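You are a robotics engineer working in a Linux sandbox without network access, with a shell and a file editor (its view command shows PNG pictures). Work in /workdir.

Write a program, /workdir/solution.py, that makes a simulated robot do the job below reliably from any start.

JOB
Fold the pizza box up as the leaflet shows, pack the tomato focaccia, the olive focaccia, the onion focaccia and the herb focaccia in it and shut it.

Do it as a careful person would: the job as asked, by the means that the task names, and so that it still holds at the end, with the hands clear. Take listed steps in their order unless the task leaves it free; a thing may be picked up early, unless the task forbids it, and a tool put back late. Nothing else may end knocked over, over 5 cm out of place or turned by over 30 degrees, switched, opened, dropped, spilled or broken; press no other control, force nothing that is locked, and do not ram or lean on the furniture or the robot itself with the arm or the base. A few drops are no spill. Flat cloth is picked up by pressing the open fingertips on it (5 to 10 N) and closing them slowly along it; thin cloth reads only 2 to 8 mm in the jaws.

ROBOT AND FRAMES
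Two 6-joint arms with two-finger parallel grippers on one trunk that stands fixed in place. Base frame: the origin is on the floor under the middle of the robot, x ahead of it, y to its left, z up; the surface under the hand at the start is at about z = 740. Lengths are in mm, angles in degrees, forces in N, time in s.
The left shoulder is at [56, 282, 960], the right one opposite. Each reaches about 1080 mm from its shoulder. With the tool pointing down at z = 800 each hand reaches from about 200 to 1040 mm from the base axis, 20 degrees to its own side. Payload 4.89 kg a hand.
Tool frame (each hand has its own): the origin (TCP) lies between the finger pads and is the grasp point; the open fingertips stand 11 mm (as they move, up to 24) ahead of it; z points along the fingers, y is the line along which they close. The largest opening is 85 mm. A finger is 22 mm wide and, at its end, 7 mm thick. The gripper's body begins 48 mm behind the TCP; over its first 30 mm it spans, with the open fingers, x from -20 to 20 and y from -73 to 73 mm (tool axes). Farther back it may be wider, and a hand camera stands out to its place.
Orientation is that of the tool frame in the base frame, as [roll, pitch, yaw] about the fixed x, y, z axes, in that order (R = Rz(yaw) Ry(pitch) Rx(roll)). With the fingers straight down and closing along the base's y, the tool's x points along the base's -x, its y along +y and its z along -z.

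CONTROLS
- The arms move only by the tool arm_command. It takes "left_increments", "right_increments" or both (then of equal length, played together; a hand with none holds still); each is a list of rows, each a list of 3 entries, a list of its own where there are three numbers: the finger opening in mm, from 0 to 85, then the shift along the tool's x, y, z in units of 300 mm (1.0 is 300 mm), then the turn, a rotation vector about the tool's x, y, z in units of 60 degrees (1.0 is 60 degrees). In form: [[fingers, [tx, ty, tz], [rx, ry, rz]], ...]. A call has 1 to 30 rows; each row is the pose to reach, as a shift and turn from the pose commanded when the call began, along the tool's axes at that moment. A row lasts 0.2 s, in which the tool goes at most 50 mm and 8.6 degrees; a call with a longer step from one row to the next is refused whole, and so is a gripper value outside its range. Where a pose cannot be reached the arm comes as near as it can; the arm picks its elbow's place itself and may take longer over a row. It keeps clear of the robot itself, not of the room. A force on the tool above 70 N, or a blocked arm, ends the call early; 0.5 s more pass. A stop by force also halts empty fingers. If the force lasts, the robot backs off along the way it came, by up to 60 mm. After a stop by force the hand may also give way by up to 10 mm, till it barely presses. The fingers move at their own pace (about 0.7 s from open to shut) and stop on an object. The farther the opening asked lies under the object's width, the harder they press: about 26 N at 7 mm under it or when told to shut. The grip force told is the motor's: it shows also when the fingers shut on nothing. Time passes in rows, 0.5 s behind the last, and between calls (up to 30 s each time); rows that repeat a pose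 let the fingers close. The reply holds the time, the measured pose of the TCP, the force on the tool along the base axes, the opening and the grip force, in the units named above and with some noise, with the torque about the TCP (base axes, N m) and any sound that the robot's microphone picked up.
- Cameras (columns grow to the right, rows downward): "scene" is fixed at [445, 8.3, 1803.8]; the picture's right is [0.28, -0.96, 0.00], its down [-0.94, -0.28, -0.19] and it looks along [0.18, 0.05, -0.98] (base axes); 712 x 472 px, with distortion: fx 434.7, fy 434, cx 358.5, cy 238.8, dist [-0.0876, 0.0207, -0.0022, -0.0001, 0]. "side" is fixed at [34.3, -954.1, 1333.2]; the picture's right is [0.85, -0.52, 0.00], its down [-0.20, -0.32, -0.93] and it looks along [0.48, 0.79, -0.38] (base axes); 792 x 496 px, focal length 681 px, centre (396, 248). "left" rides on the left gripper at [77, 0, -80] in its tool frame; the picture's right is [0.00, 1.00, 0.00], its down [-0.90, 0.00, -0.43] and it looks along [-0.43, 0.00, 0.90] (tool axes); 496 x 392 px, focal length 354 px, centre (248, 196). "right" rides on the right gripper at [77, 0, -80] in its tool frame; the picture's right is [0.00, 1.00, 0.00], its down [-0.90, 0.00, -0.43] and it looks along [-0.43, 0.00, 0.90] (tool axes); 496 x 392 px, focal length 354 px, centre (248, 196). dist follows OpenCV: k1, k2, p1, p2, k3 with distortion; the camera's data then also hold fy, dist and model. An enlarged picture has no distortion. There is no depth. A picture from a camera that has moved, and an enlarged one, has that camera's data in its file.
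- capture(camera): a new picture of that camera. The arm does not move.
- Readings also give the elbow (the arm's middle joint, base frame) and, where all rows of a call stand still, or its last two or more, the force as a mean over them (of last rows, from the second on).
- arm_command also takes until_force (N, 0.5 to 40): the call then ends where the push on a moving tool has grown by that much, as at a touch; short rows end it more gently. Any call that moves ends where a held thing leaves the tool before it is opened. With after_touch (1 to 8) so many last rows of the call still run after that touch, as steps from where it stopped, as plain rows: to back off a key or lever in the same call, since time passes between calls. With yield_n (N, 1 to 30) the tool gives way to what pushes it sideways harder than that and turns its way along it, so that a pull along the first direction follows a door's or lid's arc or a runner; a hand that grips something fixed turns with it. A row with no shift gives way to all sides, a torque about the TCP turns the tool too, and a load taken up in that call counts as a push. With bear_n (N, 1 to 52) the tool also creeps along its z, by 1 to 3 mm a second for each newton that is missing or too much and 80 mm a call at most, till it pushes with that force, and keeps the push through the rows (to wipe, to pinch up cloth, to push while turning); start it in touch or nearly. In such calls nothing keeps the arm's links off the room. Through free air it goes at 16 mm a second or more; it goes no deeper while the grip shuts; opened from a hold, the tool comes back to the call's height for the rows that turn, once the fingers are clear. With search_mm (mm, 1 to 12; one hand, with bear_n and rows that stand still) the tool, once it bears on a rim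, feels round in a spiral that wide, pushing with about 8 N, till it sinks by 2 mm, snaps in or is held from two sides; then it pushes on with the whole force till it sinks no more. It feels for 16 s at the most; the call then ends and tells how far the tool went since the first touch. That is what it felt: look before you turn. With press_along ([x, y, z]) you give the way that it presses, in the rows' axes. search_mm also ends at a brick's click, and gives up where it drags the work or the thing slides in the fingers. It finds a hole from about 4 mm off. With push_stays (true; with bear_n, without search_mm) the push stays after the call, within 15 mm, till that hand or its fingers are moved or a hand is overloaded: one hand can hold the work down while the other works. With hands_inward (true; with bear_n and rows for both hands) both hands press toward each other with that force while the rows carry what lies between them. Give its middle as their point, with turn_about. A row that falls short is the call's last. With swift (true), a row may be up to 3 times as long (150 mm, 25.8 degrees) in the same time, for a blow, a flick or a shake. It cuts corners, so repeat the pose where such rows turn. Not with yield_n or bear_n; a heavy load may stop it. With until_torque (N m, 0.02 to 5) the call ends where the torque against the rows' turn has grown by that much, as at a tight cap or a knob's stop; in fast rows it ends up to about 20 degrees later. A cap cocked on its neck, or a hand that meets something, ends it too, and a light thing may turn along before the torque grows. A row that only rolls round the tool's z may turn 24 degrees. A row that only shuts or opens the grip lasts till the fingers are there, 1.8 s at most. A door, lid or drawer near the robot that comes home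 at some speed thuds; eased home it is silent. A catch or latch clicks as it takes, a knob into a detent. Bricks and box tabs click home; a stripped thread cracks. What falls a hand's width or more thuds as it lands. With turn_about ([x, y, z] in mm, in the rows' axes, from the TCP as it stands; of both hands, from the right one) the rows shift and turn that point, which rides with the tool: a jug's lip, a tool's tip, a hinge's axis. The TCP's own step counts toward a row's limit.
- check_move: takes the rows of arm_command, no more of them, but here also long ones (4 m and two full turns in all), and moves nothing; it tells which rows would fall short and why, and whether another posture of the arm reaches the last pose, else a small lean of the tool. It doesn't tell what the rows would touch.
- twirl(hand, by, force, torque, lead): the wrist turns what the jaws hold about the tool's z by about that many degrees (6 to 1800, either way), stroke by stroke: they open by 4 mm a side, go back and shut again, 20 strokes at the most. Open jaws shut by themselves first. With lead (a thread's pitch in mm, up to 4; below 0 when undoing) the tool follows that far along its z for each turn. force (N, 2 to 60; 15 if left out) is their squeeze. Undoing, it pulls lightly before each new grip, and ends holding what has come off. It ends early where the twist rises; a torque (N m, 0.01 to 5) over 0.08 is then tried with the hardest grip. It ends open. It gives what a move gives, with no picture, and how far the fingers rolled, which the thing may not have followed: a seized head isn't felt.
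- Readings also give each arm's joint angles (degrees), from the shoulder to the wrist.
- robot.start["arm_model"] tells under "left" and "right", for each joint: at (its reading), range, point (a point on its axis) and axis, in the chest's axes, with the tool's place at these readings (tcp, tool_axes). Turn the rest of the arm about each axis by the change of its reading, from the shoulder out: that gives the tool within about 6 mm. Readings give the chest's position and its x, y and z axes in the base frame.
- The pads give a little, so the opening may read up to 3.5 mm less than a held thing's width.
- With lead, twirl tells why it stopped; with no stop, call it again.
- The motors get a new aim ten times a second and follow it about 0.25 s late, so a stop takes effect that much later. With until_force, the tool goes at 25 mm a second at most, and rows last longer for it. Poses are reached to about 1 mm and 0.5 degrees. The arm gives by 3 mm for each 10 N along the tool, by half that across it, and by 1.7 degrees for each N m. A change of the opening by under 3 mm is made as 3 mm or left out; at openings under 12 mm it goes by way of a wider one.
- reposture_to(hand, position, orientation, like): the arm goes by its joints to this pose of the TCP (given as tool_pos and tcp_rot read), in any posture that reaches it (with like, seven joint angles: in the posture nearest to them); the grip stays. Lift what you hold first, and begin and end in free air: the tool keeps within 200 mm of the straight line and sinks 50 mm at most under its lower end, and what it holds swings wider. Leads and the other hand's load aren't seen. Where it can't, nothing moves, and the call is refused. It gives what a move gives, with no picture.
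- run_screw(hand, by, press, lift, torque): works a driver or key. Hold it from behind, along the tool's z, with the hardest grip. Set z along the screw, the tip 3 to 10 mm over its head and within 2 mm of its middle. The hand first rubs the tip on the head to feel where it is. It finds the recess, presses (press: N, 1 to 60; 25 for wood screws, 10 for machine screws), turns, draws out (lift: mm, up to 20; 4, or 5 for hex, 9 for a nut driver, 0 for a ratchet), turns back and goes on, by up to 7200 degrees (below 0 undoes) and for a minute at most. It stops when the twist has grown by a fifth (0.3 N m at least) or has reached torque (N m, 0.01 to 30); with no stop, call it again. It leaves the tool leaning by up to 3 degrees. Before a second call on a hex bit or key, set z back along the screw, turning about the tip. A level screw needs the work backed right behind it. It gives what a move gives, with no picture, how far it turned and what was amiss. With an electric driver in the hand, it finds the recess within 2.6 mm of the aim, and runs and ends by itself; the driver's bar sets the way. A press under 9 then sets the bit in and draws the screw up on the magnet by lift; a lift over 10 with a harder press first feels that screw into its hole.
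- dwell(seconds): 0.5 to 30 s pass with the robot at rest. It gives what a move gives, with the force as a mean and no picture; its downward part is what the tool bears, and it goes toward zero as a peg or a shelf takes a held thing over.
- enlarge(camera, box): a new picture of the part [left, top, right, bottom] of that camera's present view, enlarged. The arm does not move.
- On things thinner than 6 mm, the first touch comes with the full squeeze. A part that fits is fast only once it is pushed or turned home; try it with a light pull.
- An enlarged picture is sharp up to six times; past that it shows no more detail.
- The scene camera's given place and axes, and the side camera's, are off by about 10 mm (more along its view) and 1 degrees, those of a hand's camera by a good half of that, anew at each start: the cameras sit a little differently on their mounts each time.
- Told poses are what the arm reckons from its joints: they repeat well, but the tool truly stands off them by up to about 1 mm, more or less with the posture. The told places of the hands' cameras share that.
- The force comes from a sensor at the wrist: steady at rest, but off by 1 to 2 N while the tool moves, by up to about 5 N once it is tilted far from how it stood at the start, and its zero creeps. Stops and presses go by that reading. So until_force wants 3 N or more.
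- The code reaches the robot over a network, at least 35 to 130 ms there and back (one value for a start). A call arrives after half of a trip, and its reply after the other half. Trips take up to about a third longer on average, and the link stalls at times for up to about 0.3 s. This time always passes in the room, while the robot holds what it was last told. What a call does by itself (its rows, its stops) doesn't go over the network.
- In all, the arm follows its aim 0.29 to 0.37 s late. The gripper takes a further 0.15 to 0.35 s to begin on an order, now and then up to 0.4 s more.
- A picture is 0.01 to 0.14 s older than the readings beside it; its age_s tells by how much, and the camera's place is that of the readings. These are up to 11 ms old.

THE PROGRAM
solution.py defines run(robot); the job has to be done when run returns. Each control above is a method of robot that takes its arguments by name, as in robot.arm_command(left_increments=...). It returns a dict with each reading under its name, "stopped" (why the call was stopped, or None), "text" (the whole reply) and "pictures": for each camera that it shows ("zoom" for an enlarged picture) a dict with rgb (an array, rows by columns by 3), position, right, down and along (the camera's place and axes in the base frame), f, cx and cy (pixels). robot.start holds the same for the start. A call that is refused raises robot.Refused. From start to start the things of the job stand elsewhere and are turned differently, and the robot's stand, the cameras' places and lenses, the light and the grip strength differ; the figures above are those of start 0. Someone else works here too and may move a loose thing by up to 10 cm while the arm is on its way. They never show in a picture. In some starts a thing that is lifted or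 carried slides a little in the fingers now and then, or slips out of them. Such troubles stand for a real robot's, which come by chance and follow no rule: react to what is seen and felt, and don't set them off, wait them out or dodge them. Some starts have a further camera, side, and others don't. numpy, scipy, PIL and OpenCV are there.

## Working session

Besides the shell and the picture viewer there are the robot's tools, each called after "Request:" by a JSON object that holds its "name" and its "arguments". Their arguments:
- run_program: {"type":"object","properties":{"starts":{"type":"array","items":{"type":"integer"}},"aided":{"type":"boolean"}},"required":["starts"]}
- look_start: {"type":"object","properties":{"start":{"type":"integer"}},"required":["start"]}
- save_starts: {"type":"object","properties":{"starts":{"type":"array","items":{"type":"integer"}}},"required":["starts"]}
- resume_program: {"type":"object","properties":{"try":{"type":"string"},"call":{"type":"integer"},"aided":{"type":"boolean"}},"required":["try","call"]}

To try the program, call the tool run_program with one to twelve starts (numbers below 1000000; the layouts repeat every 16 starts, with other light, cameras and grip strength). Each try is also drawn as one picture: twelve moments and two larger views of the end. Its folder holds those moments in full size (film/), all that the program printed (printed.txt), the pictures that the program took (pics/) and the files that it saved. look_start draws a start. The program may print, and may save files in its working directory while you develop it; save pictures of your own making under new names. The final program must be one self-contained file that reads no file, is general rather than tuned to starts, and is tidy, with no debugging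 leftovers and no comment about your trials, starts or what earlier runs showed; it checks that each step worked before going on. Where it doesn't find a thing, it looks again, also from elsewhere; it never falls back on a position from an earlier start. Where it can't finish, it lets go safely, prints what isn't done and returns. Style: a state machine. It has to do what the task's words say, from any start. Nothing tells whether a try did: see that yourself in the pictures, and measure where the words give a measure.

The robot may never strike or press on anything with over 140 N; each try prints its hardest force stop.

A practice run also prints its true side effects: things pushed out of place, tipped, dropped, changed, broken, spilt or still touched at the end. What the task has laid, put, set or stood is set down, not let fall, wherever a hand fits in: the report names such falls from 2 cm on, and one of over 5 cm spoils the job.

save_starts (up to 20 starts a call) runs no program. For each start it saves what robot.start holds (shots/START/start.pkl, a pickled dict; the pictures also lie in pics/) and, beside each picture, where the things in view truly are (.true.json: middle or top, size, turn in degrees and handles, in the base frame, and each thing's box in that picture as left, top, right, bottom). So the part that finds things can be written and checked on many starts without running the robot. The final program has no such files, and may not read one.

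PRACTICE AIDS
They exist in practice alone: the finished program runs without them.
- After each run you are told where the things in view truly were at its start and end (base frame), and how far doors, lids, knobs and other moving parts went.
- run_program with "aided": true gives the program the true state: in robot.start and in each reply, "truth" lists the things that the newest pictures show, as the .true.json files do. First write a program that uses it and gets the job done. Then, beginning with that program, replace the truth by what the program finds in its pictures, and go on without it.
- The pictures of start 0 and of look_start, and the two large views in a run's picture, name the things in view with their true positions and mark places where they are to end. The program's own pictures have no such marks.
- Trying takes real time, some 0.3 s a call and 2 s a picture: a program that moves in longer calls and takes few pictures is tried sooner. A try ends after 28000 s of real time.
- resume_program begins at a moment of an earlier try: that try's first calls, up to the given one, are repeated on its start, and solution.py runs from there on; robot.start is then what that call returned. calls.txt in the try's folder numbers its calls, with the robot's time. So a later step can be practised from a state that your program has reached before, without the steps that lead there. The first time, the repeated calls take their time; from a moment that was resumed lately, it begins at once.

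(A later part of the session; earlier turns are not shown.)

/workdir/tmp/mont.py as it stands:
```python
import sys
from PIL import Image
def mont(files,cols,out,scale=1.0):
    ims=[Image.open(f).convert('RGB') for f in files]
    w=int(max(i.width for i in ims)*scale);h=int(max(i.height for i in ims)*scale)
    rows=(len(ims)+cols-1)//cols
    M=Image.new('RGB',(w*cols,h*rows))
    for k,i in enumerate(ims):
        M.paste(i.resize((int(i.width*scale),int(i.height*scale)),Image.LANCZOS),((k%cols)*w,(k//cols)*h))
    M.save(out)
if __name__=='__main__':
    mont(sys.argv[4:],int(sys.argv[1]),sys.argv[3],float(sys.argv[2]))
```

Request:
{"name": "run_program", "arguments": {"starts": [6405,6424,6441,6458,6475,6484,6502,6519,6541,6558,6575,6579]}}

```text
start 6405: the program ran to its end; ended at 883 s after 458 calls; force stops 0; side effects: none; picture: runs/087_start6405/film.png
truly, at the start (base frame, mm): pizza box middle [792.0, 42.0, 741.0], turned -5.0 degrees; tomato focaccia middle [918.0, -383.0, 760.0], turned -30.0 degrees; pizza box inside top [793.0, 43.0, 743.0], turned -5.0 degrees; olive focaccia middle [954.0, -312.0, 760.0], turned -36.0 degrees; onion focaccia middle [1004.0, -249.0, 760.0], turned -30.0 degrees; herb focaccia middle [1040.0, -177.0, 760.0], turned -36.0 degrees; pizza box left back ear middle [688.0, 172.0, 741.0], turned to 0.0 degrees (shut 90.0, open 0.0); pizza box left side middle [677.0, 52.0, 741.0], turned to 0.0 degrees (shut 90.0, open 0.0); pizza box left lid wing middle [708.0, 290.0, 741.0], turned to 0.0 degrees (shut 90.0, open 0.0); pizza box left front ear middle [667.0, -70.0, 741.0], turned to -0.0 degrees (shut 90.0, open 0.0); pizza box back wall middle [803.0, 162.0, 741.0], turned to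 -0.0 degrees (shut 90.0, open 0.0); pizza box inner wall middle [777.0, -133.0, 741.0], turned to 0.0 degrees (shut 90.0, open 0.0); pizza box wall top middle [780.0, -106.0, 741.0], turned to -0.0 degrees (shut 90.0, open 0.0); pizza box lid middle [813.0, 277.0, 741.0], turned to 0.0 degrees (shut 90.0, open 0.0); pizza box front wall middle [782.0, -79.0, 741.0], turned to -0.0 degrees (shut 90.0, open 0.0)
truly, at the end (base frame, mm): pizza box middle [691.0, 90.0, 741.0], turned -1.0 degrees; tomato focaccia middle [733.0, 127.0, 753.0], turned -1.0 degrees; pizza box inside top [691.0, 91.0, 743.0], turned -1.0 degrees; olive focaccia middle [653.0, 127.0, 753.0], turned -1.0 degrees; onion focaccia middle [731.0, 61.0, 753.0], turned -1.0 degrees; herb focaccia middle [657.0, 61.0, 753.0], turned -1.0 degrees; pizza box left back ear middle [628.0, 184.0, 766.0], turned to 89.4 degrees (shut 90.0, open 0.0)
truly, parts that move: pizza box left back ear turns from 90 (shut) to 0 (open) degrees: 0 at the start, -8.3 to 148.2 on the way, 89.4 at the end; pizza box left side turns from 90 (shut) to 0 (open) degrees: 0 at the start, 0 to 138.5 on the way, 89.5 at the end; pizza box left lid wing turns from 90 (shut) to 0 (open) degrees: 0 at the start, 0 to 154.6 on the way, 89.7 at the end; pizza box left front ear turns from 90 (shut) to 0 (open) degrees: -0 at the start, -8.4 to 140.8 on the way, 89.6 at the end; pizza box back wall turns from 90 (shut) to 0 (open) degrees: -0 at the start, -0.4 to 90.5 on the way, 87.5 at the end; pizza box inner wall turns from 90 (shut) to 0 (open) degrees: 0 at the start, -0.4 to 121.8 on the way, 92.3 at the end; pizza box wall top turns from 90 (shut) to 0 (open) degrees: -0 at the start, -0 to 87 on the way, 86.9 at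 the end; pizza box lid turns from 90 (shut) to 0 (open) degrees: 0 at the start, -1.3 to 94.1 on the way, 94.1 at the end
The box is folded, packed and shut.

start 6424: the program ran to its end; ended at 931 s after 462 calls; force stops 0; side effects: none; picture: runs/087_start6424/film.png
truly, at the start (base frame, mm): pizza box middle [797.0, -1.0, 741.0], turned -12.0 degrees; tomato focaccia middle [930.0, -487.0, 760.0], turned 18.0 degrees; pizza box inside top [797.0, 0.0, 743.0], turned -12.0 degrees; olive focaccia middle [902.0, -411.0, 760.0], turned 12.0 degrees; onion focaccia middle [889.0, -332.0, 760.0], turned 18.0 degrees; herb focaccia middle [861.0, -257.0, 760.0], turned 12.0 degrees; pizza box left side middle [684.0, 23.0, 741.0], turned to 0.0 degrees (shut 90.0, open 0.0); pizza box left front ear middle [658.0, -97.0, 741.0], turned to -0.0 degrees (shut 90.0, open 0.0); pizza box left back ear middle [709.0, 140.0, 741.0], turned to 0.0 degrees (shut 90.0, open 0.0); pizza box front wall middle [772.0, -120.0, 741.0], turned to -0.0 degrees (shut 90.0, open 0.0); pizza box wall top middle [766.0, -146.0, 741.0], turned to -0.0 degrees (shut 90.0, open 0.0); pizza box inner wall middle [761.0, -173.0, 741.0], turned to 0.0 degrees (shut 90.0, open 0.0); pizza box back wall middle [822.0, 117.0, 741.0], turned to -0.0 degrees (shut 90.0, open 0.0); focaccia board middle [896.0, -372.0, 745.0], turned 15.0 degrees; pizza box left lid wing middle [743.0, 255.0, 741.0], turned to 0.0 degrees (shut 90.0, open 0.0)
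truly, at the end (base frame, mm): pizza box middle [742.0, 91.0, 741.0], turned -3.0 degrees; tomato focaccia middle [782.0, 125.0, 753.0], turned -3.0 degrees; pizza box inside top [742.0, 92.0, 743.0], turned -3.0 degrees; olive focaccia middle [705.0, 130.0, 753.0], turned -3.0 degrees; onion focaccia middle [779.0, 58.0, 753.0], turned -3.0 degrees; herb focaccia middle [701.0, 63.0, 753.0], turned -2.0 degrees
truly, parts that move: pizza box left side turns from 90 (shut) to 0 (open) degrees: 0 at the start, -0.2 to 138.4 on the way, 89.5 at the end; pizza box left front ear turns from 90 (shut) to 0 (open) degrees: -0 at the start, -8.3 to 142.5 on the way, 89.6 at the end; pizza box left back ear turns from 90 (shut) to 0 (open) degrees: 0 at the start, -8.3 to 148.9 on the way, 89.4 at the end; pizza box front wall turns from 90 (shut) to 0 (open) degrees: -0 at the start, -0 to 91.5 on the way, 89.4 at the end; pizza box wall top turns from 90 (shut) to 0 (open) degrees: -0 at the start, -0 to 86.6 on the way, 86.5 at the end; pizza box inner wall turns from 90 (shut) to 0 (open) degrees: 0 at the start, 0 to 121.9 on the way, 92.6 at the end; pizza box back wall turns from 90 (shut) to 0 (open) degrees: -0 at the start, -0.3 to 90.5 on the way, 87.5 at the end; pizza box left lid wing turns from 90 (shut) to 0 (open) degrees: 0 at the start, 0 to 155.3 on the way, 89.8 at the end
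The box is folded, packed and shut.

start 6441: the program ran to its end; ended at 870 s after 450 calls; force stops 0; side effects: none; picture: runs/087_start6441/film.png
truly, at the start (base frame, mm): pizza box middle [741.0, 265.0, 741.0], turned -7.0 degrees; tomato focaccia middle [837.0, -354.0, 760.0], turned 35.0 degrees; pizza box inside top [741.0, 266.0, 743.0], turned -7.0 degrees; olive focaccia middle [788.0, -290.0, 760.0], turned 29.0 degrees; onion focaccia middle [753.0, -218.0, 760.0], turned 35.0 degrees; herb focaccia middle [704.0, -154.0, 760.0], turned 29.0 degrees; pizza box left front ear middle [611.0, 157.0, 741.0], turned to -0.0 degrees (shut 90.0, open 0.0); focaccia board middle [770.0, -254.0, 745.0], turned 32.0 degrees; pizza box left side middle [626.0, 278.0, 741.0], turned to 0.0 degrees (shut 90.0, open 0.0); pizza box inner wall middle [720.0, 91.0, 741.0], turned to 0.0 degrees (shut 90.0, open 0.0); pizza box wall top middle [723.0, 118.0, 741.0], turned to -0.0 degrees (shut 90.0, open 0.0); pizza box front wall middle [726.0, 145.0, 741.0], turned to -0.0 degrees (shut 90.0, open 0.0); pizza box left back ear middle [640.0, 398.0, 741.0], turned to 0.0 degrees (shut 90.0, open 0.0); pizza box right front ear middle [841.0, 129.0, 741.0], turned to -0.0 degrees (shut 90.0, open 0.0)
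truly, at the end (base frame, mm): pizza box middle [644.0, 104.0, 741.0], turned -1.0 degrees; tomato focaccia middle [682.0, 142.0, 753.0], turned -1.0 degrees; pizza box inside top [644.0, 106.0, 743.0], turned -1.0 degrees; olive focaccia middle [604.0, 143.0, 753.0], turned 0.0 degrees; onion focaccia middle [682.0, 76.0, 753.0], turned 0.0 degrees; herb focaccia middle [604.0, 76.0, 753.0], turned 0.0 degrees; pizza box left back ear middle [580.0, 198.0, 766.0], turned to 89.4 degrees (shut 90.0, open 0.0); pizza box back wall middle [645.0, 202.0, 766.0], turned to 87.5 degrees (shut 90.0, open 0.0)
truly, parts that move: pizza box left front ear turns from 90 (shut) to 0 (open) degrees: -0 at the start, -8.6 to 142.9 on the way, 89.6 at the end; pizza box left side turns from 90 (shut) to 0 (open) degrees: 0 at the start, -0.1 to 138.6 on the way, 89.5 at the end; pizza box inner wall turns from 90 (shut) to 0 (open) degrees: 0 at the start, 0 to 108.2 on the way, 90.9 at the end; pizza box wall top turns from 90 (shut) to 0 (open) degrees: -0 at the start, -0 to 97.3 on the way, 88.2 at the end; pizza box front wall turns from 90 (shut) to 0 (open) degrees: -0 at the start, -0 to 91.5 on the way, 89.4 at the end; pizza box left back ear turns from 90 (shut) to 0 (open) degrees: 0 at the start, -8.6 to 148.3 on the way, 89.4 at the end; pizza box right front ear turns from 90 (shut) to 0 (open) degrees: -0 at the start, -9.2 to 143.4 on the way, 89.6 at the end; pizza box left lid wing turns from 90 (shut) to 0 (open) degrees: 0 at the start, 0 to 155.5 on the way, 89.5 at the end
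The box is folded, packed and shut.

start 6458: the program ran to its end; ended at 913 s after 465 calls; force stops 0; side effects: none; picture: runs/087_start6458/film.png
truly, at the start (base frame, mm): pizza box middle [800.0, 233.0, 741.0], turned 7.0 degrees; tomato focaccia middle [999.0, -326.0, 760.0], turned 13.0 degrees; pizza box inside top [799.0, 235.0, 743.0], turned 7.0 degrees; olive focaccia middle [978.0, -249.0, 760.0], turned 7.0 degrees; onion focaccia middle [973.0, -169.0, 760.0], turned 13.0 degrees; herb focaccia middle [951.0, -91.0, 760.0], turned 7.0 degrees; pizza box left back ear middle [670.0, 338.0, 741.0], turned to 0.0 degrees (shut 90.0, open 0.0); pizza box left side middle [685.0, 218.0, 741.0], turned to 0.0 degrees (shut 90.0, open 0.0); pizza box back wall middle [784.0, 353.0, 741.0], turned to -0.0 degrees (shut 90.0, open 0.0); pizza box left lid wing middle [664.0, 457.0, 741.0], turned to 0.0 degrees (shut 90.0, open 0.0); pizza box lid middle [769.0, 467.0, 741.0], turned to 0.0 degrees (shut 90.0, open 0.0); pizza box left front ear middle [701.0, 97.0, 741.0], turned to -0.0 degrees (shut 90.0, open 0.0); pizza box right back ear middle [899.0, 367.0, 741.0], turned to 0.0 degrees (shut 90.0, open 0.0); pizza box front wall middle [815.0, 113.0, 741.0], turned to -0.0 degrees (shut 90.0, open 0.0); pizza box right side middle [914.0, 248.0, 741.0], turned to 0.0 degrees (shut 90.0, open 0.0); pizza box wall top middle [818.0, 86.0, 741.0], turned to -0.0 degrees (shut 90.0, open 0.0)
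truly, at the end (base frame, mm): pizza box middle [705.0, 92.0, 741.0], turned 0.0 degrees; tomato focaccia middle [747.0, 131.0, 753.0], turned 0.0 degrees; pizza box inside top [705.0, 94.0, 743.0], turned 0.0 degrees; olive focaccia middle [666.0, 131.0, 753.0], turned 0.0 degrees; onion focaccia middle [744.0, 65.0, 753.0], turned 0.0 degrees; herb focaccia middle [666.0, 65.0, 753.0], turned 0.0 degrees; pizza box left back ear middle [640.0, 185.0, 766.0], turned to 89.4 degrees (shut 90.0, open 0.0)
truly, parts that move: pizza box left back ear turns from 90 (shut) to 0 (open) degrees: 0 at the start, -6.6 to 145.9 on the way, 89.4 at the end; pizza box left side turns from 90 (shut) to 0 (open) degrees: 0 at the start, 0 to 137.7 on the way, 89.4 at the end; pizza box back wall turns from 90 (shut) to 0 (open) degrees: -0 at the start, -0.3 to 90.5 on the way, 87.5 at the end; pizza box left lid wing turns from 90 (shut) to 0 (open) degrees: 0 at the start, -0.1 to 155.6 on the way, 89.4 at the end; pizza box lid turns from 90 (shut) to 0 (open) degrees: 0 at the start, -0.8 to 93.9 on the way, 93.9 at the end; pizza box left front ear turns from 90 (shut) to 0 (open) degrees: -0 at the start, -6.6 to 142.1 on the way, 89.6 at the end; pizza box right back ear turns from 90 (shut) to 0 (open) degrees: 0 at the start, -7.4 to 146.2 on the way, 89.4 at the end; pizza box front wall turns from 90 (shut) to 0 (open) degrees: -0 at the start, -0 to 92.7 on the way, 89.4 at the end
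The box is folded, packed and shut.

start 6475: the program ran to its end; ended at 920 s after 480 calls; force stops 0; side effects: none; picture: runs/087_start6475/film.png
truly, at the start (base frame, mm): pizza box middle [822.0, 68.0, 741.0], turned 14.0 degrees; tomato focaccia middle [964.0, -252.0, 760.0], turned 84.0 degrees; pizza box inside top [821.0, 70.0, 743.0], turned 14.0 degrees; olive focaccia middle [884.0, -247.0, 760.0], turned 78.0 degrees; onion focaccia middle [806.0, -226.0, 760.0], turned 84.0 degrees; herb focaccia middle [726.0, -221.0, 760.0], turned 78.0 degrees; pizza box left lid wing middle [660.0, 273.0, 741.0], turned to 0.0 degrees (shut 90.0, open 0.0); pizza box left back ear middle [680.0, 156.0, 741.0], turned to 0.0 degrees (shut 90.0, open 0.0); pizza box lid middle [763.0, 297.0, 741.0], turned to 0.0 degrees (shut 90.0, open 0.0); pizza box back wall middle [792.0, 185.0, 741.0], turned to -0.0 degrees (shut 90.0, open 0.0); pizza box lid flap middle [735.0, 404.0, 741.0], turned to 0.0 degrees (shut 90.0, open 0.0); pizza box left side middle [710.0, 39.0, 741.0], turned to 0.0 degrees (shut 90.0, open 0.0); pizza box right lid wing middle [864.0, 326.0, 741.0], turned to 0.0 degrees (shut 90.0, open 0.0); pizza box right back ear middle [904.0, 213.0, 741.0], turned to 0.0 degrees (shut 90.0, open 0.0); pizza box right side middle [934.0, 97.0, 741.0], turned to 0.0 degrees (shut 90.0, open 0.0); focaccia board middle [845.0, -236.0, 745.0], turned 81.0 degrees
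truly, at the end (base frame, mm): pizza box middle [752.0, 95.0, 741.0], turned 0.0 degrees; tomato focaccia middle [793.0, 133.0, 753.0], turned 0.0 degrees; pizza box inside top [752.0, 97.0, 743.0], turned 0.0 degrees; olive focaccia middle [715.0, 133.0, 753.0], turned 0.0 degrees; onion focaccia middle [793.0, 66.0, 753.0], turned 0.0 degrees; herb focaccia middle [714.0, 67.0, 753.0], turned 0.0 degrees
truly, parts that move: pizza box left lid wing turns from 90 (shut) to 0 (open) degrees: 0 at the start, -0.3 to 155.8 on the way, 89.6 at the end; pizza box left back ear turns from 90 (shut) to 0 (open) degrees: 0 at the start, -7.8 to 148.3 on the way, 89.4 at the end; pizza box lid turns from 90 (shut) to 0 (open) degrees: 0 at the start, -1.5 to 94.3 on the way, 94.3 at the end; pizza box back wall turns from 90 (shut) to 0 (open) degrees: -0 at the start, -0.5 to 90.5 on the way, 87.5 at the end; pizza box lid flap turns from 90 (shut) to 0 (open) degrees: 0 at the start, 0 to 104.6 on the way, 85.4 at the end; pizza box left side turns from 90 (shut) to 0 (open) degrees: 0 at the start, 0 to 138.3 on the way, 89.5 at the end; pizza box right lid wing turns from 90 (shut) to 0 (open) degrees: 0 at the start, 0 to 155.6 on the way, 91.7 at the end; pizza box right back ear turns from 90 (shut) to 0 (open) degrees: 0 at the start, -9.7 to 148.8 on the way, 89.4 at the end
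The box is folded, packed and shut.

start 6484: the program ran to its end; ended at 837 s after 446 calls; force stops 0; side effects: none; picture: runs/087_start6484/film.png
truly, at the start (base frame, mm): pizza box middle [764.0, 229.0, 741.0], turned 1.0 degrees; tomato focaccia middle [983.0, -279.0, 760.0], turned 46.0 degrees; pizza box inside top [764.0, 231.0, 743.0], turned 1.0 degrees; olive focaccia middle [923.0, -226.0, 760.0], turned 40.0 degrees; onion focaccia middle [874.0, -162.0, 760.0], turned 46.0 degrees; herb focaccia middle [814.0, -108.0, 760.0], turned 40.0 degrees; pizza box left back ear middle [646.0, 346.0, 741.0], turned to 0.0 degrees (shut 90.0, open 0.0); pizza box back wall middle [761.0, 350.0, 741.0], turned to -0.0 degrees (shut 90.0, open 0.0); pizza box left lid wing middle [653.0, 466.0, 741.0], turned to 0.0 degrees (shut 90.0, open 0.0); pizza box lid middle [758.0, 465.0, 741.0], turned to 0.0 degrees (shut 90.0, open 0.0); pizza box left side middle [649.0, 226.0, 741.0], turned to 0.0 degrees (shut 90.0, open 0.0); pizza box right back ear middle [877.0, 352.0, 741.0], turned to 0.0 degrees (shut 90.0, open 0.0); pizza box right lid wing middle [864.0, 471.0, 741.0], turned to 0.0 degrees (shut 90.0, open 0.0); pizza box right side middle [880.0, 232.0, 741.0], turned to 0.0 degrees (shut 90.0, open 0.0); pizza box lid flap middle [756.0, 576.0, 741.0], turned to 0.0 degrees (shut 90.0, open 0.0); pizza box left front ear middle [652.0, 104.0, 741.0], turned to -0.0 degrees (shut 90.0, open 0.0)
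truly, at the end (base frame, mm): pizza box middle [745.0, 110.0, 741.0], turned 1.0 degrees; tomato focaccia middle [785.0, 151.0, 753.0], turned 1.0 degrees; pizza box inside top [745.0, 112.0, 743.0], turned 1.0 degrees; olive focaccia middle [705.0, 149.0, 753.0], turned 1.0 degrees; onion focaccia middle [785.0, 84.0, 753.0], turned 1.0 degrees; herb focaccia middle [707.0, 83.0, 753.0], turned 0.0 degrees
truly, parts that move: pizza box left back ear turns from 90 (shut) to 0 (open) degrees: 0 at the start, -8.3 to 147.2 on the way, 89.4 at the end; pizza box back wall turns from 90 (shut) to 0 (open) degrees: -0 at the start, -0.7 to 90.5 on the way, 87.5 at the end; pizza box left lid wing turns from 90 (shut) to 0 (open) degrees: 0 at the start, 0 to 154.4 on the way, 89.6 at the end; pizza box lid turns from 90 (shut) to 0 (open) degrees: 0 at the start, -0.9 to 94 on the way, 94 at the end; pizza box left side turns from 90 (shut) to 0 (open) degrees: 0 at the start, -0.1 to 138.5 on the way, 89.5 at the end; pizza box right back ear turns from 90 (shut) to 0 (open) degrees: 0 at the start, -7.6 to 148.1 on the way, 89.4 at the end; pizza box right lid wing turns from 90 (shut) to 0 (open) degrees: 0 at the start, 0 to 155.1 on the way, 91.5 at the end; pizza box right side turns from 90 (shut) to 0 (open) degrees: 0 at the start, 0 to 138.2 on the way, 89.5 at the end
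The box is folded, packed and shut.

start 6502: the program ran to its end; ended at 856 s after 448 calls; force stops 0; side effects: none; picture: runs/087_start6502/film.png
truly, at the start (base frame, mm): pizza box middle [627.0, 121.0, 741.0], turned -3.0 degrees; tomato focaccia middle [767.0, -153.0, 760.0], turned -168.0 degrees; pizza box inside top [627.0, 123.0, 743.0], turned -3.0 degrees; olive focaccia middle [787.0, -231.0, 760.0], turned -174.0 degrees; onion focaccia middle [792.0, -311.0, 760.0], turned -168.0 degrees; herb focaccia middle [812.0, -389.0, 760.0], turned -174.0 degrees; pizza box left side middle [512.0, 127.0, 741.0], turned to 0.0 degrees (shut 90.0, open 0.0); pizza box left front ear middle [506.0, 4.0, 741.0], turned to -0.0 degrees (shut 90.0, open 0.0); pizza box left back ear middle [517.0, 247.0, 741.0], turned to 0.0 degrees (shut 90.0, open 0.0); pizza box front wall middle [621.0, 0.0, 741.0], turned to -0.0 degrees (shut 90.0, open 0.0); pizza box back wall middle [633.0, 242.0, 741.0], turned to -0.0 degrees (shut 90.0, open 0.0); pizza box wall top middle [620.0, -27.0, 741.0], turned to -0.0 degrees (shut 90.0, open 0.0); pizza box inner wall middle [619.0, -54.0, 741.0], turned to 0.0 degrees (shut 90.0, open 0.0); pizza box right side middle [743.0, 116.0, 741.0], turned to 0.0 degrees (shut 90.0, open 0.0); pizza box right front ear middle [737.0, -7.0, 741.0], turned to -0.0 degrees (shut 90.0, open 0.0); focaccia board middle [789.0, -271.0, 745.0], turned -171.0 degrees
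truly, at the end (base frame, mm): pizza box middle [580.0, 92.0, 741.0], turned -3.0 degrees; tomato focaccia middle [620.0, 129.0, 753.0], turned 177.0 degrees; pizza box inside top [580.0, 94.0, 743.0], turned -3.0 degrees; olive focaccia middle [543.0, 134.0, 753.0], turned 177.0 degrees; onion focaccia middle [618.0, 62.0, 753.0], turned 177.0 degrees; herb focaccia middle [542.0, 66.0, 753.0], turned 177.0 degrees; pizza box left back ear middle [520.0, 189.0, 766.0], turned to 89.4 degrees (shut 90.0, open 0.0); pizza box back wall middle [585.0, 189.0, 766.0], turned to 87.5 degrees (shut 90.0, open 0.0)
truly, parts that move: pizza box left side turns from 90 (shut) to 0 (open) degrees: 0 at the start, 0 to 140 on the way, 89.5 at the end; pizza box left front ear turns from 90 (shut) to 0 (open) degrees: -0 at the start, -11.4 to 143.8 on the way, 89.6 at the end; pizza box left back ear turns from 90 (shut) to 0 (open) degrees: 0 at the start, -11.4 to 148.5 on the way, 89.4 at the end; pizza box front wall turns from 90 (shut) to 0 (open) degrees: -0 at the start, -0 to 91.4 on the way, 89.4 at the end; pizza box back wall turns from 90 (shut) to 0 (open) degrees: -0 at the start, -0.6 to 90.5 on the way, 87.5 at the end; pizza box wall top turns from 90 (shut) to 0 (open) degrees: -0 at the start, -0 to 89.6 on the way, 88.5 at the end; pizza box inner wall turns from 90 (shut) to 0 (open) degrees: 0 at the start, 0 to 121.5 on the way, 90.6 at the end; pizza box right side turns from 90 (shut) to 0 (open) degrees: 0 at the start, 0 to 140.1 on the way, 89.5 at the end
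The box is folded, packed and shut.

start 6519: the program ran to its end; ended at 945 s after 488 calls; force stops 0; side effects: onion focaccia was let fall 4 cm into its place; picture: runs/087_start6519/film.png
truly, at the start (base frame, mm): pizza box middle [773.0, 162.0, 741.0], turned -11.0 degrees; tomato focaccia middle [780.0, -275.0, 760.0], turned -117.0 degrees; pizza box inside top [773.0, 164.0, 743.0], turned -11.0 degrees; olive focaccia middle [853.0, -308.0, 760.0], turned -123.0 degrees; onion focaccia middle [918.0, -355.0, 760.0], turned -117.0 degrees; herb focaccia middle [991.0, -389.0, 760.0], turned -123.0 degrees; pizza box left side middle [659.0, 185.0, 741.0], turned to 0.0 degrees (shut 90.0, open 0.0); pizza box left back ear middle [683.0, 303.0, 741.0], turned to 0.0 degrees (shut 90.0, open 0.0); pizza box back wall middle [796.0, 281.0, 741.0], turned to -0.0 degrees (shut 90.0, open 0.0); pizza box left front ear middle [635.0, 65.0, 741.0], turned to -0.0 degrees (shut 90.0, open 0.0); pizza box front wall middle [749.0, 44.0, 741.0], turned to -0.0 degrees (shut 90.0, open 0.0); pizza box wall top middle [744.0, 17.0, 741.0], turned to -0.0 degrees (shut 90.0, open 0.0); pizza box right side middle [886.0, 140.0, 741.0], turned to 0.0 degrees (shut 90.0, open 0.0); pizza box inner wall middle [738.0, -10.0, 741.0], turned to 0.0 degrees (shut 90.0, open 0.0); pizza box right back ear middle [909.0, 257.0, 741.0], turned to 0.0 degrees (shut 90.0, open 0.0); pizza box left lid wing middle [716.0, 418.0, 741.0], turned to 0.0 degrees (shut 90.0, open 0.0)
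truly, at the end (base frame, mm): pizza box middle [684.0, 93.0, 741.0], turned -1.0 degrees; tomato focaccia middle [725.0, 132.0, 753.0], turned 179.0 degrees; pizza box inside top [685.0, 95.0, 743.0], turned -1.0 degrees; olive focaccia middle [648.0, 132.0, 753.0], turned 179.0 degrees; onion focaccia middle [721.0, 64.0, 753.0], turned 179.0 degrees; herb focaccia middle [645.0, 66.0, 753.0], turned 179.0 degrees; pizza box left back ear middle [622.0, 188.0, 766.0], turned to 89.4 degrees (shut 90.0, open 0.0)
truly, parts that move: pizza box left side turns from 90 (shut) to 0 (open) degrees: 0 at the start, -0.1 to 138.6 on the way, 89.5 at the end; pizza box left back ear turns from 90 (shut) to 0 (open) degrees: 0 at the start, -8.4 to 148.7 on the way, 89.4 at the end; pizza box back wall turns from 90 (shut) to 0 (open) degrees: -0 at the start, -0.4 to 90.5 on the way, 87.5 at the end; pizza box left front ear turns from 90 (shut) to 0 (open) degrees: -0 at the start, -8.4 to 142.8 on the way, 89.6 at the end; pizza box front wall turns from 90 (shut) to 0 (open) degrees: -0 at the start, -0 to 92.7 on the way, 89.4 at the end; pizza box wall top turns from 90 (shut) to 0 (open) degrees: -0 at the start, -0 to 87.9 on the way, 87.8 at the end; pizza box right side turns from 90 (shut) to 0 (open) degrees: 0 at the start, 0 to 138.5 on the way, 89.5 at the end; pizza box inner wall turns from 90 (shut) to 0 (open) degrees: 0 at the start, -0.2 to 119.6 on the way, 91.4 at the end
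The onion focaccia has slipped out of the fingers.
The box is folded, packed and shut.

start 6541: the program ran to its end; ended at 889 s after 442 calls; force stops 0; side effects: none; picture: runs/087_start6541/film.png
truly, at the start (base frame, mm): pizza box middle [802.0, 164.0, 741.0], turned 0.0 degrees; tomato focaccia middle [747.0, -171.0, 760.0], turned -96.0 degrees; pizza box inside top [802.0, 165.0, 743.0], turned 0.0 degrees; olive focaccia middle [827.0, -175.0, 760.0], turned -102.0 degrees; onion focaccia middle [905.0, -196.0, 760.0], turned -96.0 degrees; herb focaccia middle [985.0, -200.0, 760.0], turned -102.0 degrees; pizza box left side middle [687.0, 164.0, 741.0], turned to 0.0 degrees (shut 90.0, open 0.0); pizza box left front ear middle [687.0, 41.0, 741.0], turned to -0.0 degrees (shut 90.0, open 0.0); pizza box left back ear middle [687.0, 284.0, 741.0], turned to 0.0 degrees (shut 90.0, open 0.0); pizza box front wall middle [802.0, 43.0, 741.0], turned to -0.0 degrees (shut 90.0, open 0.0); pizza box back wall middle [803.0, 284.0, 741.0], turned to -0.0 degrees (shut 90.0, open 0.0); pizza box wall top middle [802.0, 15.0, 741.0], turned to -0.0 degrees (shut 90.0, open 0.0); pizza box inner wall middle [802.0, -12.0, 741.0], turned to 0.0 degrees (shut 90.0, open 0.0); pizza box left lid wing middle [697.0, 403.0, 741.0], turned to 0.0 degrees (shut 90.0, open 0.0); pizza box right side middle [918.0, 163.0, 741.0], turned to 0.0 degrees (shut 90.0, open 0.0); pizza box lid middle [803.0, 400.0, 741.0], turned to 0.0 degrees (shut 90.0, open 0.0)
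truly, at the end (base frame, mm): pizza box middle [736.0, 100.0, 741.0], turned -1.0 degrees; tomato focaccia middle [775.0, 137.0, 753.0], turned 179.0 degrees; pizza box inside top [736.0, 102.0, 743.0], turned -1.0 degrees; olive focaccia middle [697.0, 139.0, 753.0], turned 179.0 degrees; onion focaccia middle [775.0, 71.0, 753.0], turned 179.0 degrees; herb focaccia middle [698.0, 72.0, 753.0], turned 179.0 degrees
truly, parts that move: pizza box left side turns from 90 (shut) to 0 (open) degrees: 0 at the start, -0.1 to 139.5 on the way, 89.5 at the end; pizza box left front ear turns from 90 (shut) to 0 (open) degrees: -0 at the start, -10.5 to 142.4 on the way, 89.6 at the end; pizza box left back ear turns from 90 (shut) to 0 (open) degrees: 0 at the start, -10.5 to 148.6 on the way, 89.4 at the end; pizza box front wall turns from 90 (shut) to 0 (open) degrees: -0 at the start, -0 to 91.8 on the way, 89.4 at the end; pizza box back wall turns from 90 (shut) to 0 (open) degrees: -0 at the start, -0.3 to 90.5 on the way, 87.5 at the end; pizza box wall top turns from 90 (shut) to 0 (open) degrees: -0 at the start, -0 to 86.5 on the way, 86.4 at the end; pizza box inner wall turns from 90 (shut) to 0 (open) degrees: 0 at the start, -0.1 to 121.2 on the way, 92.7 at the end; pizza box left lid wing turns from 90 (shut) to 0 (open) degrees: 0 at the start, 0 to 155.1 on the way, 89.9 at the end
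The box is folded, packed and shut.

start 6558: the program ran to its end; ended at 872 s after 461 calls; force stops 0; side effects: none; picture: runs/087_start6558/film.png
truly, at the start (base frame, mm): pizza box middle [823.0, 194.0, 741.0], turned 16.0 degrees; tomato focaccia middle [895.0, -360.0, 760.0], turned 21.0 degrees; pizza box inside top [822.0, 195.0, 743.0], turned 16.0 degrees; olive focaccia middle [863.0, -286.0, 760.0], turned 15.0 degrees; onion focaccia middle [846.0, -208.0, 760.0], turned 21.0 degrees; herb focaccia middle [814.0, -134.0, 760.0], turned 15.0 degrees; pizza box left side middle [711.0, 163.0, 741.0], turned to 0.0 degrees (shut 90.0, open 0.0); pizza box left back ear middle [679.0, 278.0, 741.0], turned to 0.0 degrees (shut 90.0, open 0.0); pizza box left front ear middle [744.0, 45.0, 741.0], turned to -0.0 degrees (shut 90.0, open 0.0); pizza box left lid wing middle [657.0, 396.0, 741.0], turned to 0.0 degrees (shut 90.0, open 0.0); pizza box back wall middle [790.0, 310.0, 741.0], turned to -0.0 degrees (shut 90.0, open 0.0); pizza box front wall middle [855.0, 77.0, 741.0], turned to -0.0 degrees (shut 90.0, open 0.0); pizza box wall top middle [862.0, 51.0, 741.0], turned to -0.0 degrees (shut 90.0, open 0.0); pizza box inner wall middle [870.0, 25.0, 741.0], turned to 0.0 degrees (shut 90.0, open 0.0); pizza box lid middle [760.0, 421.0, 741.0], turned to 0.0 degrees (shut 90.0, open 0.0); focaccia board middle [854.0, -247.0, 745.0], turned 18.0 degrees
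truly, at the end (base frame, mm): pizza box middle [747.0, 103.0, 741.0], turned 1.0 degrees; tomato focaccia middle [785.0, 141.0, 753.0], turned 1.0 degrees; pizza box inside top [747.0, 104.0, 743.0], turned 1.0 degrees; olive focaccia middle [707.0, 138.0, 753.0], turned 1.0 degrees; onion focaccia middle [786.0, 74.0, 753.0], turned 1.0 degrees; herb focaccia middle [709.0, 72.0, 753.0], turned 1.0 degrees
truly, parts that move: pizza box left side turns from 90 (shut) to 0 (open) degrees: 0 at the start, 0 to 138.4 on the way, 89.5 at the end; pizza box left back ear turns from 90 (shut) to 0 (open) degrees: 0 at the start, -8.1 to 149.7 on the way, 89.4 at the end; pizza box left front ear turns from 90 (shut) to 0 (open) degrees: -0 at the start, -8.1 to 141.3 on the way, 89.6 at the end; pizza box left lid wing turns from 90 (shut) to 0 (open) degrees: 0 at the start, -0.6 to 155.4 on the way, 89.5 at the end; pizza box back wall turns from 90 (shut) to 0 (open) degrees: -0 at the start, -0.2 to 90.5 on the way, 87.5 at the end; pizza box front wall turns from 90 (shut) to 0 (open) degrees: -0 at the start, -0 to 90.6 on the way, 89.4 at the end; pizza box wall top turns from 90 (shut) to 0 (open) degrees: -0 at the start, -0 to 97.2 on the way, 87.6 at the end; pizza box inner wall turns from 90 (shut) to 0 (open) degrees: 0 at the start, -0.6 to 108.3 on the way, 91.5 at the end
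The box is folded, packed and shut.

start 6575: the program ran to its end; ended at 864 s after 460 calls; force stops 0; side effects: none; picture: runs/087_start6575/film.png
truly, at the start (base frame, mm): pizza box middle [835.0, 98.0, 741.0], turned -2.0 degrees; tomato focaccia middle [944.0, -401.0, 760.0], turned 6.0 degrees; pizza box inside top [835.0, 100.0, 743.0], turned -2.0 degrees; olive focaccia middle [932.0, -322.0, 760.0], turned 0.0 degrees; onion focaccia middle [936.0, -242.0, 760.0], turned 6.0 degrees; herb focaccia middle [925.0, -162.0, 760.0], turned 0.0 degrees; pizza box left side middle [719.0, 101.0, 741.0], turned to 0.0 degrees (shut 90.0, open 0.0); pizza box left front ear middle [716.0, -21.0, 741.0], turned to -0.0 degrees (shut 90.0, open 0.0); pizza box left back ear middle [723.0, 221.0, 741.0], turned to 0.0 degrees (shut 90.0, open 0.0); pizza box left lid wing middle [736.0, 340.0, 741.0], turned to 0.0 degrees (shut 90.0, open 0.0); pizza box front wall middle [831.0, -23.0, 741.0], turned to -0.0 degrees (shut 90.0, open 0.0); pizza box back wall middle [838.0, 219.0, 741.0], turned to -0.0 degrees (shut 90.0, open 0.0); pizza box wall top middle [831.0, -50.0, 741.0], turned to -0.0 degrees (shut 90.0, open 0.0); pizza box inner wall middle [830.0, -77.0, 741.0], turned to 0.0 degrees (shut 90.0, open 0.0)
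truly, at the end (base frame, mm): pizza box middle [736.0, 91.0, 741.0], turned -1.0 degrees; tomato focaccia middle [776.0, 127.0, 753.0], turned -1.0 degrees; pizza box inside top [736.0, 93.0, 743.0], turned -1.0 degrees; olive focaccia middle [699.0, 130.0, 753.0], turned -1.0 degrees; onion focaccia middle [775.0, 61.0, 753.0], turned -2.0 degrees; herb focaccia middle [700.0, 63.0, 753.0], turned -1.0 degrees
truly, parts that move: pizza box left side turns from 90 (shut) to 0 (open) degrees: 0 at the start, -0.1 to 138.3 on the way, 89.5 at the end; pizza box left front ear turns from 90 (shut) to 0 (open) degrees: -0 at the start, -7.8 to 140.8 on the way, 89.6 at the end; pizza box left back ear turns from 90 (shut) to 0 (open) degrees: 0 at the start, -7.8 to 149 on the way, 89.4 at the end; pizza box left lid wing turns from 90 (shut) to 0 (open) degrees: 0 at the start, 0 to 155.1 on the way, 89.6 at the end; pizza box front wall turns from 90 (shut) to 0 (open) degrees: -0 at the start, -0 to 92.9 on the way, 89.4 at the end; pizza box back wall turns from 90 (shut) to 0 (open) degrees: -0 at the start, -0.3 to 90.5 on the way, 87.5 at the end; pizza box wall top turns from 90 (shut) to 0 (open) degrees: -0 at the start, -0 to 87.2 on the way, 87.1 at the end; pizza box inner wall turns from 90 (shut) to 0 (open) degrees: 0 at the start, 0 to 119.5 on the way, 92 at the end
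The box is folded, packed and shut.

start 6579: the program ran to its end; ended at 881 s after 464 calls; force stops 0; side effects: none; picture: runs/087_start6579/film.png
truly, at the start (base frame, mm): pizza box middle [750.0, 148.0, 741.0], turned 5.0 degrees; tomato focaccia middle [744.0, -224.0, 760.0], turned -89.0 degrees; pizza box inside top [750.0, 150.0, 743.0], turned 5.0 degrees; olive focaccia middle [824.0, -218.0, 760.0], turned -95.0 degrees; onion focaccia middle [904.0, -229.0, 760.0], turned -89.0 degrees; herb focaccia middle [984.0, -223.0, 760.0], turned -95.0 degrees; pizza box left side middle [635.0, 138.0, 741.0], turned to 0.0 degrees (shut 90.0, open 0.0); pizza box left back ear middle [624.0, 257.0, 741.0], turned to 0.0 degrees (shut 90.0, open 0.0); pizza box left front ear middle [647.0, 16.0, 741.0], turned to -0.0 degrees (shut 90.0, open 0.0); focaccia board middle [864.0, -224.0, 745.0], turned -92.0 degrees; pizza box back wall middle [739.0, 269.0, 741.0], turned to -0.0 degrees (shut 90.0, open 0.0); pizza box front wall middle [761.0, 28.0, 741.0], turned to -0.0 degrees (shut 90.0, open 0.0); pizza box left lid wing middle [623.0, 377.0, 741.0], turned to 0.0 degrees (shut 90.0, open 0.0); pizza box wall top middle [764.0, 1.0, 741.0], turned to -0.0 degrees (shut 90.0, open 0.0); pizza box inner wall middle [766.0, -26.0, 741.0], turned to 0.0 degrees (shut 90.0, open 0.0)
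truly, at the end (base frame, mm): pizza box middle [690.0, 93.0, 741.0], turned 0.0 degrees; tomato focaccia middle [730.0, 131.0, 753.0], turned 179.0 degrees; pizza box inside top [690.0, 95.0, 743.0], turned 0.0 degrees; olive focaccia middle [652.0, 131.0, 753.0], turned -180.0 degrees; onion focaccia middle [729.0, 64.0, 753.0], turned 180.0 degrees; herb focaccia middle [654.0, 64.0, 753.0], turned 180.0 degrees; pizza box left back ear middle [625.0, 187.0, 766.0], turned to 89.5 degrees (shut 90.0, open 0.0)
truly, parts that move: pizza box left side turns from 90 (shut) to 0 (open) degrees: 0 at the start, 0 to 139.4 on the way, 89.6 at the end; pizza box left back ear turns from 90 (shut) to 0 (open) degrees: 0 at the start, -10.2 to 148.8 on the way, 89.5 at the end; pizza box left front ear turns from 90 (shut) to 0 (open) degrees: -0 at the start, -10.3 to 142 on the way, 89.6 at the end; pizza box back wall turns from 90 (shut) to 0 (open) degrees: -0 at the start, -0.3 to 90.5 on the way, 87.5 at the end; pizza box front wall turns from 90 (shut) to 0 (open) degrees: -0 at the start, -0 to 91.4 on the way, 89.4 at the end; pizza box left lid wing turns from 90 (shut) to 0 (open) degrees: 0 at the start, -0.4 to 156 on the way, 89.7 at the end; pizza box wall top turns from 90 (shut) to 0 (open) degrees: -0 at the start, -0 to 87.2 on the way, 87.1 at the end; pizza box inner wall turns from 90 (shut) to 0 (open) degrees: 0 at the start, 0 to 121.5 on the way, 92 at the end
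The box is folded, packed and shut.
```

```bash
cd /workdir && cmp solution.py tmp/final_B.py && echo "solution = final_B"; ls runs/087_start6519/pics/*.png | sed 's/.*\///' | tail -24 | tr '\n' ' '; echo; sed -n '372,450p' runs/087_start6519/calls.txt | cut -c1-150 | awk '{printf "%s | ", $0} END {print ""}'; python3 tmp/mont.py 4 0.8 tmp/m6519.png $(ls runs/087_start6519/pics/*right.png | tail -15 | head -12)
```

```text
solution = final_B
321_left.png 325_right.png 329_scene.png 332_right.png 335_right.png 356_right.png 364_right.png 367_right.png 370_right.png 391_right.png 399_right.png 402_right.png 406_right.png 430_right.png 434_right.png 437_right.png 464_right.png 473_right.png 476_right.png 479_right.png 500_right.png 508_right.png 529_right.png 537_right.png 
372 742.1 s dwell | 373 743.2 s dwell | 374 744.4 s dwell | 375 745.5 s dwell | 376 746.6 s dwell | 377 748.5 s arm_command | 378 749.5 s arm_command | 379 750.4 s arm_command | 380 753.7 s arm_command | 381 754.7 s arm_command | 382 754.8 s capture | 383 758.1 s arm_command | 384 759.1 s arm_command | 385 759.2 s capture | 386 760.6 s arm_command | 387 761.5 s arm_command | 388 761.7 s capture | 389 763.7 s arm_command | 390 764.7 s arm_command | 391 766.8 s arm_command | 392 770.2 s arm_command | 393 771.3 s dwell | 394 772.5 s dwell | 395 773.6 s dwell | 396 774.7 s dwell | 397 775.9 s dwell | 398 777.0 s dwell | 399 777.9 s arm_command | 400 779.0 s dwell | 401 780.2 s dwell | 402 781.3 s dwell | 403 782.5 s dwell | 404 783.6 s dwell | 405 784.7 s dwell | 406 786.3 s arm_command | 407 787.2 s arm_command | 408 788.3 s dwell | 409 789.5 s dwell | 410 790.6 s dwell | 411 791.8 s dwell | 412 792.9 s dwell | 413 794.0 s dwell | 414 795.0 s arm_command | 415 795.2 s capture | 416 796.1 s arm_command | 417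 799.3 s arm_command | 418 801.3 s arm_command | 419 802.6 s arm_command | 420 803.6 s arm_command | 421 806.9 s arm_command | 422 807.9 s arm_command | 423 808.0 s capture | 424 811.4 s arm_command | 425 812.3 s arm_command | 426 812.4 s capture | 427 813.7 s arm_command | 428 814.6 s arm_command | 429 814.8 s capture | 430 815.9 s arm_command | 431 818.0 s arm_command | 432 820.9 s arm_command | 433 822.1 s dwell | 434 823.2 s dwell | 435 824.3 s dwell | 436 825.5 s dwell | 437 826.6 s dwell | 438 827.7 s dwell | 439 829.5 s arm_command | 440 833.6 s arm_command | 441 835.6 s arm_command | 442 836.7 s dwell | 443 837.8 s dwell | 444 839.0 s dwell | 445 840.2 s dwell | 446 841.3 s dwell | 447 842.5 s dwell | 448 843.4 s arm_command | 449 843.5 s capture | 450 844.5 s arm_command | 
```

View /workdir/tmp/m6519.png

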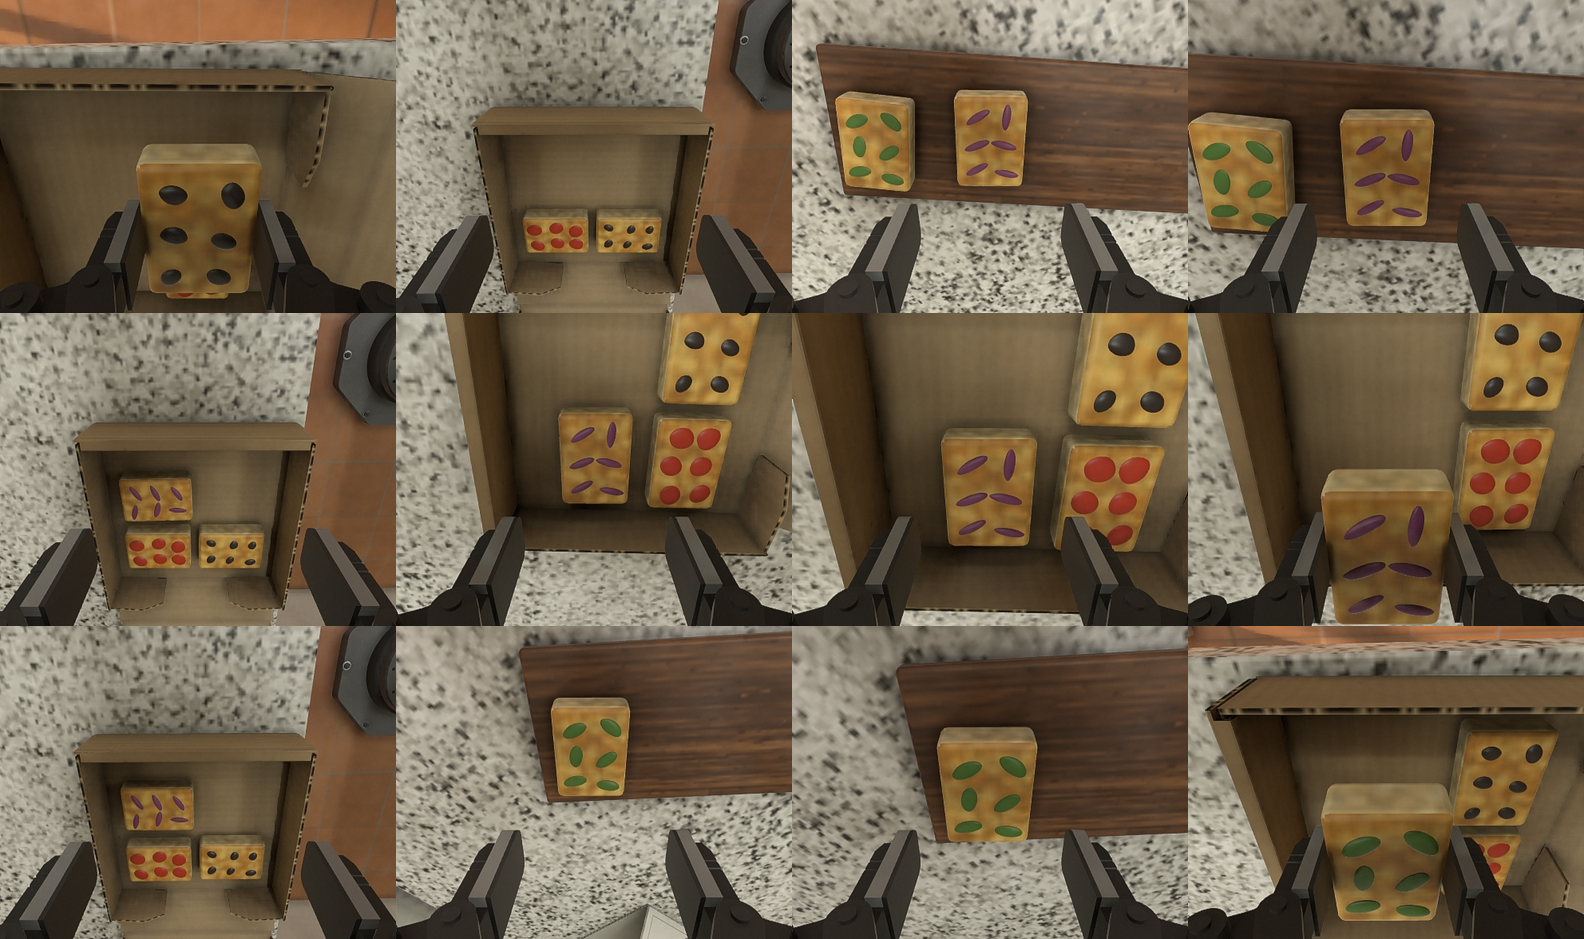

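```bash
cd /workdir && sed -n '350,382p;448,456p' runs/087_start6519/calls.txt | cut -c1-150 | awk '{printf "%s | ", $0} END {print ""}'; for r in 074_start3315 067_start1635 070_start31; do echo "--- $r"; grep -n -B7 -A5 "set False" runs/$r/log.txt | cut -c1-200; done; cat > solution.py <<'E'
def run(robot):
    r = robot.capture(camera="right")
    for t in r.get("truth", []):
        if "onion" in t["name"]:
            print(t)
E
```

```text
350 711.5 s arm_command | 351 712.4 s arm_command | 352 712.6 s capture | 353 715.6 s arm_command | 354 716.5 s arm_command | 355 716.7 s capture | 356 718.0 s arm_command | 357 719.0 s arm_command | 358 719.1 s capture | 359 720.2 s arm_command | 360 722.4 s arm_command | 361 725.3 s arm_command | 362 726.4 s dwell | 363 727.6 s dwell | 364 728.7 s dwell | 365 729.9 s dwell | 366 731.0 s dwell | 367 732.1 s dwell | 368 733.6 s arm_command | 369 737.0 s arm_command | 370 739.8 s arm_command | 371 740.9 s dwell | 372 742.1 s dwell | 373 743.2 s dwell | 374 744.4 s dwell | 375 745.5 s dwell | 376 746.6 s dwell | 377 748.5 s arm_command | 378 749.5 s arm_command | 379 750.4 s arm_command | 380 753.7 s arm_command | 381 754.7 s arm_command | 382 754.8 s capture | 448 843.4 s arm_command | 449 843.5 s capture | 450 844.5 s arm_command | 451 847.7 s arm_command | 452 849.8 s arm_command | 453 851.1 s arm_command | 454 852.1 s arm_command | 455 855.4 s arm_command | 456 856.4 s arm_command | 
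--- 074_start3315
104- #315 pcs32 onion [ 903.2 -228.   750. ] 90 err [ 0.2 -1.   0.5] 0 tilt 0 ; olive [ 823.8 -216.3  750. ] 85 err [-0.2 -1.3  0.5] 1 tilt 0 ;
105-== pick_piece @315 t=650
106- #318 pcs33 onion [ 903.3 -228.3  750. ] 90 err [ 0.3 -1.3  0.5] 0 tilt 0 ; olive [ 824.  -216.9  750. ] 85 err [-0.  -1.9  0.5] 1 tilt 0 ;
107- #321 gripped 46.4 1.4 |  | R [ 131.3 -309.1   11.7] F [-0.3  0.7  0.5]
108- #327 feel 1.3 |  | R [ 131.3 -309.1   11.7] F [-0.7  0.3  0.8]
109-== put_piece @327 t=665
110- #336 feel 0.1 |  | R [-39.5  37.1  67.9] F [-0.5  0.   0.2]
111: #336 set False 45.5 0.1 |  | R [-39.5  37.1  67.9] F [-0.5  0.   0.2]
112-== check_packing @338 t=682
113- #342 see34 160 0.9 moved [0.1 0. ] -0.0 err [-0.5  0. ] 0.0 | 
114- #342 pcs35 tomato [731.6 128.9 741.5] 180 err [-0.4 -1.1 -1. ] 0 tilt 0 ;
115-== find_piece @342 t=687
116- #345 pcs36 tomato [732.2 129.8 741.5] 180 err [ 0.2 -0.2 -1. ] 0 tilt 0 ;
--- 067_start1635
1-== put_piece @277 t=593
2- #8 feel 0.1 | FL=60 fW=94 nW=90 FW=89 WT=88 IW=92 BW=36 fS=89 fB=88 nB=88 nS=89 | R [38.7 37.8 69.8] F [0.4 0.  0.8]
3: #8 set False True 45.6 0.1 |  | R [38.7 37.8 69.8] F [0.4 0.  0.8]
4-== check_packing @287 t=608
5- #14 see0 169 0.95 moved [ 0.1 -0.7] -0.0 err [-0.3  0.5] -0.5 | 
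6- #14 pcs1
7-== find_piece @291 t=614
8- #17 pcs2
--- 070_start31
1-== put_piece @364 t=693
2- #10 feel 0.1 | FL=60 nW=90 fW=92 FW=89 WT=87 fS=89 BW=36 nB=88 nS=89 fB=88 | R [-38.2 -27.2  69.1] F [ 0.2 -0.2 -0.2]
3: #10 set False True 45.6 0.1 |  | R [-38.2 -27.2  69.1] F [ 0.2 -0.2 -0.2]
4-== check_packing @376 t=710
5- #16 see0 186 0.91 moved [-0.2 -0. ] -0.0 err [ 0.2 -0.4] 0.4 | IW=92
6- #16 pcs1 onion [789.3  61.5 741.5] 175 err [-0.7  1.5 -1. ] -1 tilt 0 ; herb [714.2  67.7 741.5] 175 err [-0.8  0.7 -1. ] 0 tilt 0 ; tomato [793.9 127.9 741.5] 175 err [-0.1  1.9 -1. ] 0 tilt 0 ; o
7-== find_piece @380 t=715
8- #19 pcs2 olive [717.2 132.9 741.5] 175 err [ 0.2  0.9 -1. ] 0 tilt 0 ; herb [714.5  67.9 741.5] 175 err [-0.5  0.9 -1. ] 0 tilt 0 ; onion [790.4  60.9 741.5] 175 err [ 0.4  0.9 -1. ] -1 tilt 0 ;
```

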